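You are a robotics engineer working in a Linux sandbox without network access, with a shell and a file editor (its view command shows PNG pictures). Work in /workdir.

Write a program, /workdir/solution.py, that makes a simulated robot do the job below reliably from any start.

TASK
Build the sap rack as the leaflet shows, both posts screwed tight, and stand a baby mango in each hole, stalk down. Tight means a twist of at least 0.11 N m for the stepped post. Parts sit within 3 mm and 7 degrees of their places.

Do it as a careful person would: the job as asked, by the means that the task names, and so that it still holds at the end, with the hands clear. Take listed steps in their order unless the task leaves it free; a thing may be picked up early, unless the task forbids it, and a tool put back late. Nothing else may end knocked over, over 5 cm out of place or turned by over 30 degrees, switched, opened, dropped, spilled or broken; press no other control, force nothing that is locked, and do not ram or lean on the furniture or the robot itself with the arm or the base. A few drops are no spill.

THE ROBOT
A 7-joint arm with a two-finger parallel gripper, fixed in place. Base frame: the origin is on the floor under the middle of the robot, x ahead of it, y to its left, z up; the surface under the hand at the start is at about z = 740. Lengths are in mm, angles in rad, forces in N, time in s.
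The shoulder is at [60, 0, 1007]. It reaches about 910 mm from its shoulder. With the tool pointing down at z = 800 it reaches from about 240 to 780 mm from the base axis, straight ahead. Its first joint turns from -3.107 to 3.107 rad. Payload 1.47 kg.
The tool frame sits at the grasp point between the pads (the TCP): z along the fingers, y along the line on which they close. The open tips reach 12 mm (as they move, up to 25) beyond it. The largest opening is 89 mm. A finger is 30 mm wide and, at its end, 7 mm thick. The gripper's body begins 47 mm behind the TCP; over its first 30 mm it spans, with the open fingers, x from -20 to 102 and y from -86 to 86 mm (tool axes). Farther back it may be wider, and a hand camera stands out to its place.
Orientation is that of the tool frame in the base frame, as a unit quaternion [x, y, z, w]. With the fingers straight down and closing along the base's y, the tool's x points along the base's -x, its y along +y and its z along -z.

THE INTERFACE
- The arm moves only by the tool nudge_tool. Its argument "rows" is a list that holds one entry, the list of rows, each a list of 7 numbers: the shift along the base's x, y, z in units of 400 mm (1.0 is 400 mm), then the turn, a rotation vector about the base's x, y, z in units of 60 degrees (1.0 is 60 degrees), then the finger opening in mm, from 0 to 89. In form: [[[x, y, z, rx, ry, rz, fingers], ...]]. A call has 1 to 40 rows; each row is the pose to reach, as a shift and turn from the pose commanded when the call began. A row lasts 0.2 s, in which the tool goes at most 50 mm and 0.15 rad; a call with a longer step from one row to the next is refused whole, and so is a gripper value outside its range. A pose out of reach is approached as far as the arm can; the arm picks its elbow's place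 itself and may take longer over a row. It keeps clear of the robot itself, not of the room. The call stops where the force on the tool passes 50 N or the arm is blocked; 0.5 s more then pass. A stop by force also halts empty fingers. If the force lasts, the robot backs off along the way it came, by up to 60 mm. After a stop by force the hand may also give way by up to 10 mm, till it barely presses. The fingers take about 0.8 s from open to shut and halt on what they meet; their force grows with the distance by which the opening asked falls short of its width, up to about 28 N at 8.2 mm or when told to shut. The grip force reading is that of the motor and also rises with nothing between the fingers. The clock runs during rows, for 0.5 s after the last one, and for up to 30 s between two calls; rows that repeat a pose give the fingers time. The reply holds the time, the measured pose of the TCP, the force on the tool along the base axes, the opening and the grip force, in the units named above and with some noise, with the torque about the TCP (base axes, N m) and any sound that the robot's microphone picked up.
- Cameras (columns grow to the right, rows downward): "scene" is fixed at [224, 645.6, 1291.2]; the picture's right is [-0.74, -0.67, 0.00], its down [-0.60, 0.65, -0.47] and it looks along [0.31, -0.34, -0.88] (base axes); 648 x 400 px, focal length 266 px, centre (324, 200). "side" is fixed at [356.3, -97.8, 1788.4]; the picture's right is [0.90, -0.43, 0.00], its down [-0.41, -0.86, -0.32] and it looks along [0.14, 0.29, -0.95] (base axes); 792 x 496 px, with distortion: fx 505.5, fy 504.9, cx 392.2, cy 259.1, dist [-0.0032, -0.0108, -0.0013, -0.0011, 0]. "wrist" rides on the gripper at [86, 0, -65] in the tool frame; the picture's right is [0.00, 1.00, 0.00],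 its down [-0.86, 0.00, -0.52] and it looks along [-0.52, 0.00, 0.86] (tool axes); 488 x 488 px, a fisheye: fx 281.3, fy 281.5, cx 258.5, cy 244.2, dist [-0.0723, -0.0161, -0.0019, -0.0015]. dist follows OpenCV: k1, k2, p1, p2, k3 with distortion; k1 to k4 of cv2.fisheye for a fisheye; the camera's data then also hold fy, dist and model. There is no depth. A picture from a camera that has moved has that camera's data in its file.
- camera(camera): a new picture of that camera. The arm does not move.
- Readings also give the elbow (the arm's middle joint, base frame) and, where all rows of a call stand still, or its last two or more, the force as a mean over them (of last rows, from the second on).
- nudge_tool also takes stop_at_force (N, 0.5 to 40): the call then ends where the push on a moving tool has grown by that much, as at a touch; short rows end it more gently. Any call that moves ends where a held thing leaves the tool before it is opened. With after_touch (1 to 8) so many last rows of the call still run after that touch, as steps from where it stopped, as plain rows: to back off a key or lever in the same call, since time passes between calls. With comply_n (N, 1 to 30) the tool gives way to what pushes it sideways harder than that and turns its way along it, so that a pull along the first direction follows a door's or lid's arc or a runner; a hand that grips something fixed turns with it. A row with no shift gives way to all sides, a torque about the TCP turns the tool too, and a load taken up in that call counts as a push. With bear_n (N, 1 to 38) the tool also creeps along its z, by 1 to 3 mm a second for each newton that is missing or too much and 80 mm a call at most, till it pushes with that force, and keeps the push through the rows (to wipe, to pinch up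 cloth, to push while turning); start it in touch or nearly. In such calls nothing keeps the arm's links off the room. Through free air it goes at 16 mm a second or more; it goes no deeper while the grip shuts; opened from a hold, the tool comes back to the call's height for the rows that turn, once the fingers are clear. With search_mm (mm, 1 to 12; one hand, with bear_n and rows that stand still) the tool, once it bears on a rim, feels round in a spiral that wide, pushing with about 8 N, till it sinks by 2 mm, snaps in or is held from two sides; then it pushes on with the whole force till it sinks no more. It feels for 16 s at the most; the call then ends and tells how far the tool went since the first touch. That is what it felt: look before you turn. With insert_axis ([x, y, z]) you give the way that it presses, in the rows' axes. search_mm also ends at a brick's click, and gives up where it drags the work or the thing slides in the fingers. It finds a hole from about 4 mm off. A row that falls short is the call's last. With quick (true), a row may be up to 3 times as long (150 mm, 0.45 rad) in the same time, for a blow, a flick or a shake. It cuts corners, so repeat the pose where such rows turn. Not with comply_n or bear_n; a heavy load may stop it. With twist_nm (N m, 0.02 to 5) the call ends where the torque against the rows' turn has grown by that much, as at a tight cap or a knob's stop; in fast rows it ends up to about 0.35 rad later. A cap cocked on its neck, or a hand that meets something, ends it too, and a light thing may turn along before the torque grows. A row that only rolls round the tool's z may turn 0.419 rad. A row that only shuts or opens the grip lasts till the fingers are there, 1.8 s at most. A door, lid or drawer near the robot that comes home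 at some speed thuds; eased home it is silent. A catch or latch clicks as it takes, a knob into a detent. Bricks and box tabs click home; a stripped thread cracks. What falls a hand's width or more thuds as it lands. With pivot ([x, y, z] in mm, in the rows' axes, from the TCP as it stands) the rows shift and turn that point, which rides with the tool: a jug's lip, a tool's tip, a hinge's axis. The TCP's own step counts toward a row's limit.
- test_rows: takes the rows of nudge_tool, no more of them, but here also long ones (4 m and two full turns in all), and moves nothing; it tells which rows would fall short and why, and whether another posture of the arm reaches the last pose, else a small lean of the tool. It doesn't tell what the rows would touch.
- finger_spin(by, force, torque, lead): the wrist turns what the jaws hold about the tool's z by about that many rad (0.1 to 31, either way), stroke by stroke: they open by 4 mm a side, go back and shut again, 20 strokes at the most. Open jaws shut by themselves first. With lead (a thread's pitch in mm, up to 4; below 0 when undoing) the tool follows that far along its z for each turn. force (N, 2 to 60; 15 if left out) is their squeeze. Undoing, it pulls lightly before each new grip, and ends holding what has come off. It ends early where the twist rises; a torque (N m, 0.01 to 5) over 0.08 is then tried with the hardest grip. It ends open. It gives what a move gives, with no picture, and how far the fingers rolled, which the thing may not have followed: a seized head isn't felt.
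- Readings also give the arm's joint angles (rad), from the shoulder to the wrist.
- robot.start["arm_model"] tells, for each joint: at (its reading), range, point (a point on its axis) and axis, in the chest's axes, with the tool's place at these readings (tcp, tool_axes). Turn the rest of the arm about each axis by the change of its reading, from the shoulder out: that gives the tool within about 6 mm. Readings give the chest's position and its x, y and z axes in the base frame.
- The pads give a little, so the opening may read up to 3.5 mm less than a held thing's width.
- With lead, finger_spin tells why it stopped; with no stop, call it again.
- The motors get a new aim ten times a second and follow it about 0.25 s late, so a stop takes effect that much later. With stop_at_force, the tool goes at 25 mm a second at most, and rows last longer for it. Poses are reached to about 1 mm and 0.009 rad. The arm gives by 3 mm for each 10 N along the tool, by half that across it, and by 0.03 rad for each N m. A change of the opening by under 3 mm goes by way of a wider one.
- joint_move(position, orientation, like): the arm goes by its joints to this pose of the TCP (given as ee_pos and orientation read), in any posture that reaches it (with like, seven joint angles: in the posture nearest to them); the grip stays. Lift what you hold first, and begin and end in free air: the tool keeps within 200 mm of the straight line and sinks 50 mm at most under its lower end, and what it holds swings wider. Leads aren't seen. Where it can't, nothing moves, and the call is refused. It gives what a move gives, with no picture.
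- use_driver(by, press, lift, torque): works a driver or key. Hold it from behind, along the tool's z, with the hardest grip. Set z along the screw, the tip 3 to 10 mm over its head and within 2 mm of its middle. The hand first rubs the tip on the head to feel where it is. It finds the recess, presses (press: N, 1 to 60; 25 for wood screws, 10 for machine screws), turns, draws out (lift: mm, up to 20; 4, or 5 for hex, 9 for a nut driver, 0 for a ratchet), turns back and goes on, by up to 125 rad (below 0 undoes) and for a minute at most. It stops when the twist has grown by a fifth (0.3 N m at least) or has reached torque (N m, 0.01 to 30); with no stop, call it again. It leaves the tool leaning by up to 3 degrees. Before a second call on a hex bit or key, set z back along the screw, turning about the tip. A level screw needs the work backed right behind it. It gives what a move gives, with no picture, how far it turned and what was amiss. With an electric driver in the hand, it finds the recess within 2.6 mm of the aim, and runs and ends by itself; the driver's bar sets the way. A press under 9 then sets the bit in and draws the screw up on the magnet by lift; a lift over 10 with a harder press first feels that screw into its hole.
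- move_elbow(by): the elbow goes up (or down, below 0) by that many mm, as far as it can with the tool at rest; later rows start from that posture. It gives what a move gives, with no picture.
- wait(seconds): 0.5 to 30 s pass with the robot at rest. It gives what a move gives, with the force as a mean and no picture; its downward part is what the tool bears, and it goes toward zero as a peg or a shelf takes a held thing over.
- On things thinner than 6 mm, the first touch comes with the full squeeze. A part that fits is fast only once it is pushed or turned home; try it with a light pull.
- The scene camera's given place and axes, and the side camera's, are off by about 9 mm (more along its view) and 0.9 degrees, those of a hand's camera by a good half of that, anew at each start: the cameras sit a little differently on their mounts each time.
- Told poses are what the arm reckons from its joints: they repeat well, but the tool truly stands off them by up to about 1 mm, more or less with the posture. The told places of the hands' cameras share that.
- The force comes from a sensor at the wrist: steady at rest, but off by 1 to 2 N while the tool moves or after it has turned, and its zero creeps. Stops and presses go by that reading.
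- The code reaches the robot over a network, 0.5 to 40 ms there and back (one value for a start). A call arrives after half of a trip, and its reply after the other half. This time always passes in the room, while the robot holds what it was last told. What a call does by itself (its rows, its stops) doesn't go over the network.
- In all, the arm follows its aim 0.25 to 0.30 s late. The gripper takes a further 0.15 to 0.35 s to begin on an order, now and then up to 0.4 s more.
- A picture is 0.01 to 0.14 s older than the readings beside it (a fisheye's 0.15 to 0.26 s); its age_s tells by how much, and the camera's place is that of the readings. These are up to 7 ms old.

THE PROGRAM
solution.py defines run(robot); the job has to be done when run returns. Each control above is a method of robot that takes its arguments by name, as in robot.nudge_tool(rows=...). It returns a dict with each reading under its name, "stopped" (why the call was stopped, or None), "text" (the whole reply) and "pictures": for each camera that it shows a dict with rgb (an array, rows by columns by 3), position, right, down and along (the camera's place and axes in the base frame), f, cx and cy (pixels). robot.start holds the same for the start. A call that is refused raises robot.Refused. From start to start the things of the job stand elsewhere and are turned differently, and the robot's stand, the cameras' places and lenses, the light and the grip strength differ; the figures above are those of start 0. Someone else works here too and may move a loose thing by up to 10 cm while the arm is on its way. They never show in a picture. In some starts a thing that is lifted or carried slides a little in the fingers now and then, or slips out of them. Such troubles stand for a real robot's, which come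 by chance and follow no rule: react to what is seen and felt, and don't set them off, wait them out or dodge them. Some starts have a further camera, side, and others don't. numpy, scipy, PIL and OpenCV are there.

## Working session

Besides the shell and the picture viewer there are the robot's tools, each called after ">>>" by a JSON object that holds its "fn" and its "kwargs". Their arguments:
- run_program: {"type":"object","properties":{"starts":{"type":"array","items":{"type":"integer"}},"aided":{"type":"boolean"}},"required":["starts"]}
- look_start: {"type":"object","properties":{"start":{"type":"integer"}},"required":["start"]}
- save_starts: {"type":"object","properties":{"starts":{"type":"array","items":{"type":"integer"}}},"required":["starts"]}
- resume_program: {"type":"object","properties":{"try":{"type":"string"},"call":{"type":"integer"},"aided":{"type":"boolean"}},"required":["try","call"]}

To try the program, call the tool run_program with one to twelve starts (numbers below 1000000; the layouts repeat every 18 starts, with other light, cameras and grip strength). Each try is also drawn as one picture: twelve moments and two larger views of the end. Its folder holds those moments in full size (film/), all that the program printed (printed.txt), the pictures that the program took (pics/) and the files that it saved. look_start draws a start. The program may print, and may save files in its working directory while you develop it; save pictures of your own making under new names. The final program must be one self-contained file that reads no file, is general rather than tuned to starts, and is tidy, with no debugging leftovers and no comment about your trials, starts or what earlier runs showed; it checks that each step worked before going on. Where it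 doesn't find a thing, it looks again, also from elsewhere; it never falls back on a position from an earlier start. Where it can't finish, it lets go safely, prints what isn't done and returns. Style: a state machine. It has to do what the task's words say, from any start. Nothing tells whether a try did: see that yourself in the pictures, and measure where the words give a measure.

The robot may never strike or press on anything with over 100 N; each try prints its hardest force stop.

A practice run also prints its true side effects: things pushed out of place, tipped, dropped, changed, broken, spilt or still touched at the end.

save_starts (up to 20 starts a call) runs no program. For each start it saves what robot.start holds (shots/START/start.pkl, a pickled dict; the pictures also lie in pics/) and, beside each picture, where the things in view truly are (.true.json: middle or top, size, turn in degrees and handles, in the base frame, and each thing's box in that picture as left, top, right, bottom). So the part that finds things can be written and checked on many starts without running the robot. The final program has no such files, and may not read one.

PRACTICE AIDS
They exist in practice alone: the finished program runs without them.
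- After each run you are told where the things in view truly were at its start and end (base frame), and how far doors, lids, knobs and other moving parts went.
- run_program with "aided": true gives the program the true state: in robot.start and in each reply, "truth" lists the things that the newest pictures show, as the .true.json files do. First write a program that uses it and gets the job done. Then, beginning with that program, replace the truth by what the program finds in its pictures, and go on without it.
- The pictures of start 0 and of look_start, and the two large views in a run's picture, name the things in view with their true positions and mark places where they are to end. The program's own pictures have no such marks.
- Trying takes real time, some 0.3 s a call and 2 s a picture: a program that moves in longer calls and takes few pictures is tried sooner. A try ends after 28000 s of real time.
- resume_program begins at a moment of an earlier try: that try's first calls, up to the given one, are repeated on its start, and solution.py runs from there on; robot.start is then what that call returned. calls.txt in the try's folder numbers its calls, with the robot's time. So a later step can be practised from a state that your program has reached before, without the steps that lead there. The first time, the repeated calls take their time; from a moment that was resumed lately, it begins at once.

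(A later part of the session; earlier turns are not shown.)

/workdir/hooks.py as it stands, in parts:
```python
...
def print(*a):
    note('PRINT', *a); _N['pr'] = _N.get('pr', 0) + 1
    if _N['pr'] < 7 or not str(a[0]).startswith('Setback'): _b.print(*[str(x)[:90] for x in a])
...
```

```bash
cd /workdir && cat > t72.py <<'E'
import numpy as np
# end truths of run 046: tray, turn, rest, guide, mangoes, posts
R={
616098:((474,389),-45,(473,388),(474,389),[(529,334),(365,495),(419,442),(583,281),(473,389)],[(326,535),(621,242)]),
161077:((438,353),-45,(438,354),(438,354),[(493,300),(329,460),(440,353),(547,246),(383,408)],[(291,500),(585,206)]),
486302:((473,318),-45,(473,318),(473,318),[(526,263),(474,317),(364,425),(580,210),(419,371)],[(326,464),(620,171)]),
61467:((460,-60),-90,(460,-60),(461,-60),[(460,-134),(460,-59),(461,92),(461,-211),(461,17)],[(460,148),(460,-268)]),
966760:((438,283),-45,(437,283),(438,283),[(492,228),(437,284),(331,390),(545,174),(383,336)],[(291,430),(585,136)]),
593981:((509,-60),-90,(509,-61),(508,-60),[(509,-137),(509,-62),(509,90),(510,-214),(508,15)],[(508,148),(509,-268)]),
492953:((458,90),-90,(458,90),(459,90),[(458,-62),(458,15),(459,166),(459,90),(457,242)],[(458,298),(459,-118)]),
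620327:((460,-61),-90,(460,-62),(459,-62),[(460,-136),(459,14),(459,-62),(460,-214),(460,91)],[(460,147),(460,-269)]),
64500:((508,353),-45,(509,352),(509,353),[(616,244),(402,459),(508,353),(564,298),(456,407)],[(361,500),(656,206)]),
666001:((509,211),-45,(509,211),(510,211),[(509,210),(562,157),(617,102),(402,318),(457,266)],[(362,359),(656,64)]),
921135:((457,-210),-90,(457,-210),(457,-209),[(457,-211),(458,-363),(457,-134),(457,-58),(457,-286)],[(456,-2),(458,-418)]),
616581:((331,390),-45,(331,390),(331,390),[(439,283),(331,389),(278,442),(384,337),(223,495)],[(183,536),(479,244)]),
}
A=[]
for s,(b,t,r,g,ms,ps) in R.items():
    u=np.array([np.cos(np.radians(t)),np.sin(np.radians(t))]); b=np.array(b,float)
    f=lambda p,c,xs: round(float(min(np.linalg.norm(np.array(p)-np.array(c)-x*u) for x in xs)),1)
    H=[-152,-76,0,76,152]; A+=[f(m,b,H) for m in ms]
    print(s,'rails',f(r,b,[0]),f(g,b,[0]),'posts',[f(p,b,[-208,208]) for p in ps],'mangoes',[f(m,b,H) for m in ms])
print(np.percentile(A,[50,90,100]))
E
python3 t72.py; python3 - <<'E'
import cv2,glob,numpy as np
ims=[]
for d in sorted(glob.glob('/workdir/runs/046_*')):
    im=cv2.imread(d+'/film.png'); im=cv2.resize(im[600:,760:1160],(330,330),interpolation=cv2.INTER_AREA)
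    p=sorted(glob.glob(d+'/pics/*_wrist.png'),key=lambda f:int(f.split('/')[-1].split('_')[0]))[-1]
    im=cv2.resize(cv2.imread(p),(330,330),interpolation=cv2.INTER_AREA)
    cv2.putText(im,d.split('start')[1],(3,16),0,0.6,(0,255,255),2); ims.append(im)
cv2.imwrite('/workdir/v/ends.png',np.vstack([np.hstack(ims[k:k+4]) for k in (0,4,8)]))
E
cmp solution.py runs/046_start616098/solution.py && echo same; grep -nE "open\(|imwrite|pickle|np\.save|truth|run 0|start [0-9]" solution.py; grep -n "#" solution.py | grep -v "# ---\|# ===" | cut -c1-170; head -12 solution.py; tail -6 solution.py
```

```text
616098 rails 1.4 0.0 posts [1.4, 0.1] mangoes [1.8, 2.1, 1.5, 1.6, 1.0]
161077 rails 1.0 1.0 posts [0.1, 0.1] mangoes [1.5, 1.6, 2.0, 1.6, 1.8]
486302 rails 0.0 0.0 posts [1.1, 0.1] mangoes [1.5, 1.4, 1.6, 0.7, 0.8]
61467 rails 0.0 1.0 posts [0.0, 0.0] mangoes [2.0, 1.0, 1.0, 1.4, 1.4]
966760 rails 1.0 0.0 posts [0.1, 0.1] mangoes [1.3, 1.4, 0.7, 1.6, 1.5]
593981 rails 1.0 1.0 posts [1.0, 0.0] mangoes [1.0, 2.0, 2.0, 2.2, 1.4]
492953 rails 0.0 1.0 posts [0.0, 1.0] mangoes [0.0, 1.0, 1.0, 1.0, 1.0]
620327 rails 1.0 1.4 posts [0.0, 0.0] mangoes [1.0, 1.4, 1.4, 1.0, 0.0]
64500 rails 1.4 1.0 posts [0.1, 0.9] mangoes [1.6, 2.1, 0.0, 2.6, 1.8]
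666001 rails 0.0 1.0 posts [0.9, 0.1] mangoes [1.0, 0.8, 1.6, 0.7, 2.1]
921135 rails 0.0 1.0 posts [1.0, 1.0] mangoes [1.0, 1.4, 0.0, 0.0, 0.0]
616581 rails 0.0 0.0 posts [1.4, 1.4] mangoes [0.7, 1.0, 1.9, 1.0, 2.5]
[1.4  2.01 2.6 ]
same
138:    berth = 0.0                             # the extra room that the arm leaves round it
139:    tolerance = 0.9                         # how far its real outline may lie from this one
142:    depths = np.arange(-28, 28.1, 0.8)      # where along a line of sight the body may hide an edge
271:    SEAT_POINT = np.array([3.0, 0, -43.0])      # the middle of the girth on which it sits in a hole
352:UNSEEN = Slab(340.0, 100.0, 270.0)      # the room behind the board that is left alone till the leaflet is found in it
362:    tried: list = field(default_factory=list)       # the tool poses at which the hand has gone for it
540:    if thing.shape is TRAY:                     # the outermost of the rim's several edges
698:            for side in (-1, 1):        # what goes on beyond its ends is a long edge, and not the thing
783:    if thing.shape is POST and not thing.stands:        # its shadow is as dark as it is
795:        doubt = 0.2 * (thing.shape in RAILS and thing.axis @ axis < 0)      # from some sides a rail looks alike either way up
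986:            if abs(opening - self.opening) < 3.2:       # the fingers make a smaller change only with a jerk
1199:    width: float            # of the part between the pads
1200:    opening: float          # of the fingers on the way to it
1201:    release: float          # of the fingers when they let go
1202:    lift: float             # the straight way up from where it lies
1203:    drop: float             # the straight way down to its goal
1204:    doubt: float = 0.0      # a picture must show it to have slid by more than this to be believed
1205:    likeness: float = 0.42  # the least with which it counts as seen in the fingers
1311:    NEUTRAL_SLANT = 1.0         # let go from flatter fingers, it tips a little toward the hand
1414:        if seated:      # filling the holes side by side leaves each mango room to be straightened
1517:        self.hold = None            # while a thing is in the hand, the tool's pose in its frame
1518:        self.way_out = None         # while the hand is down among things, the pose that it came from
"""Builds the sap rack and stands a baby mango, stalk down, in each of its holes.

Lengths are in mm, angles in rad, forces in N. Poses are 4 x 4 matrices in the base frame.
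"""
import itertools
from dataclasses import dataclass, field
from functools import cached_property, lru_cache

import cv2
import numpy as np
from scipy.spatial.transform import Rotation

            print(f'The hand could not get clear: {setback}.')
        return None


def run(robot):
    Job(robot).run()
```

View /workdir/v/ends.png

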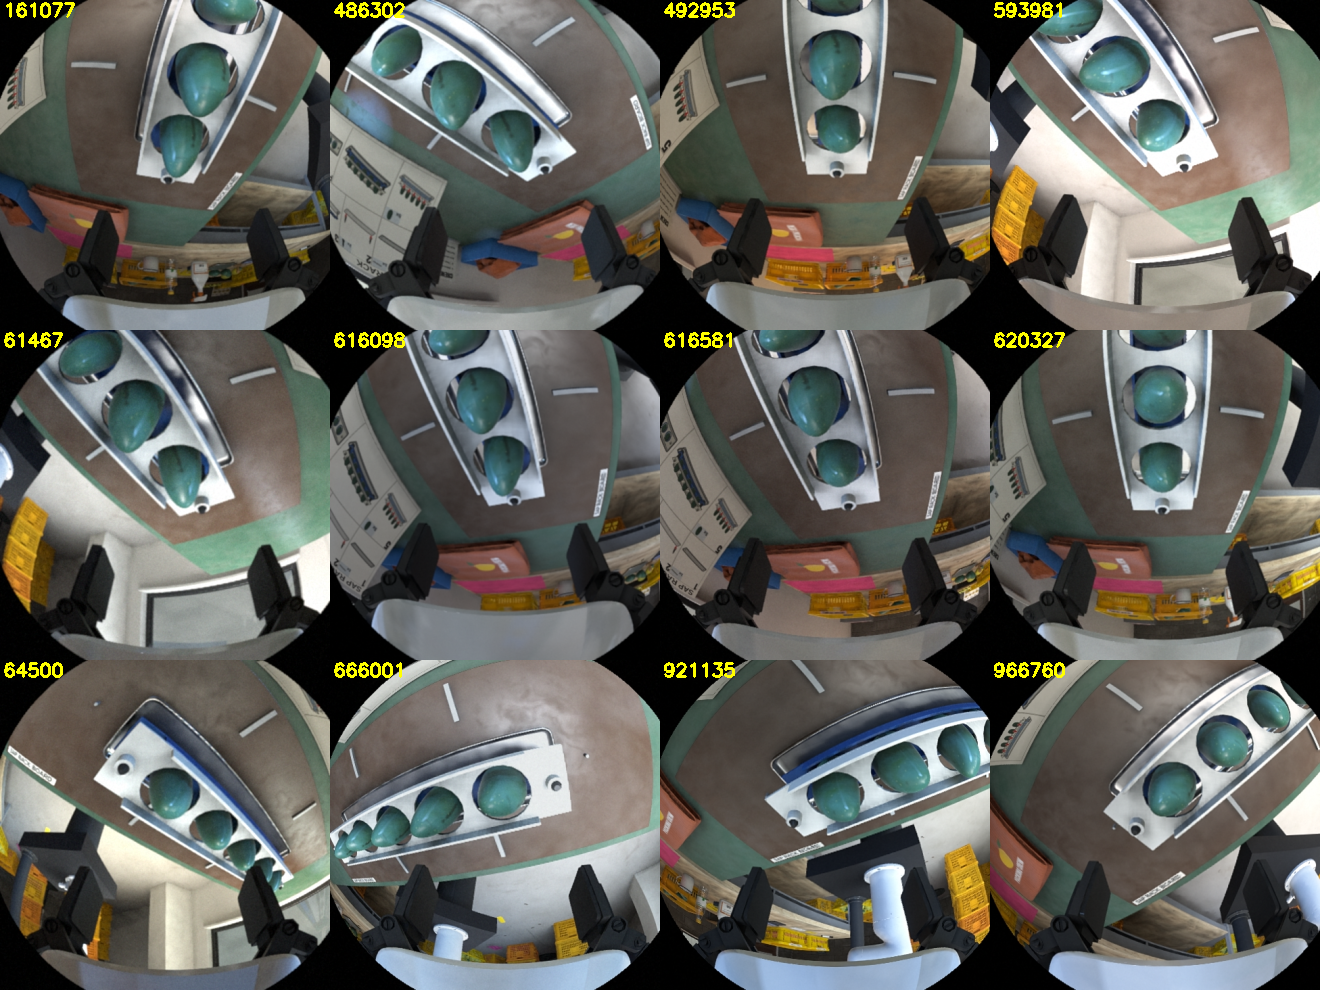

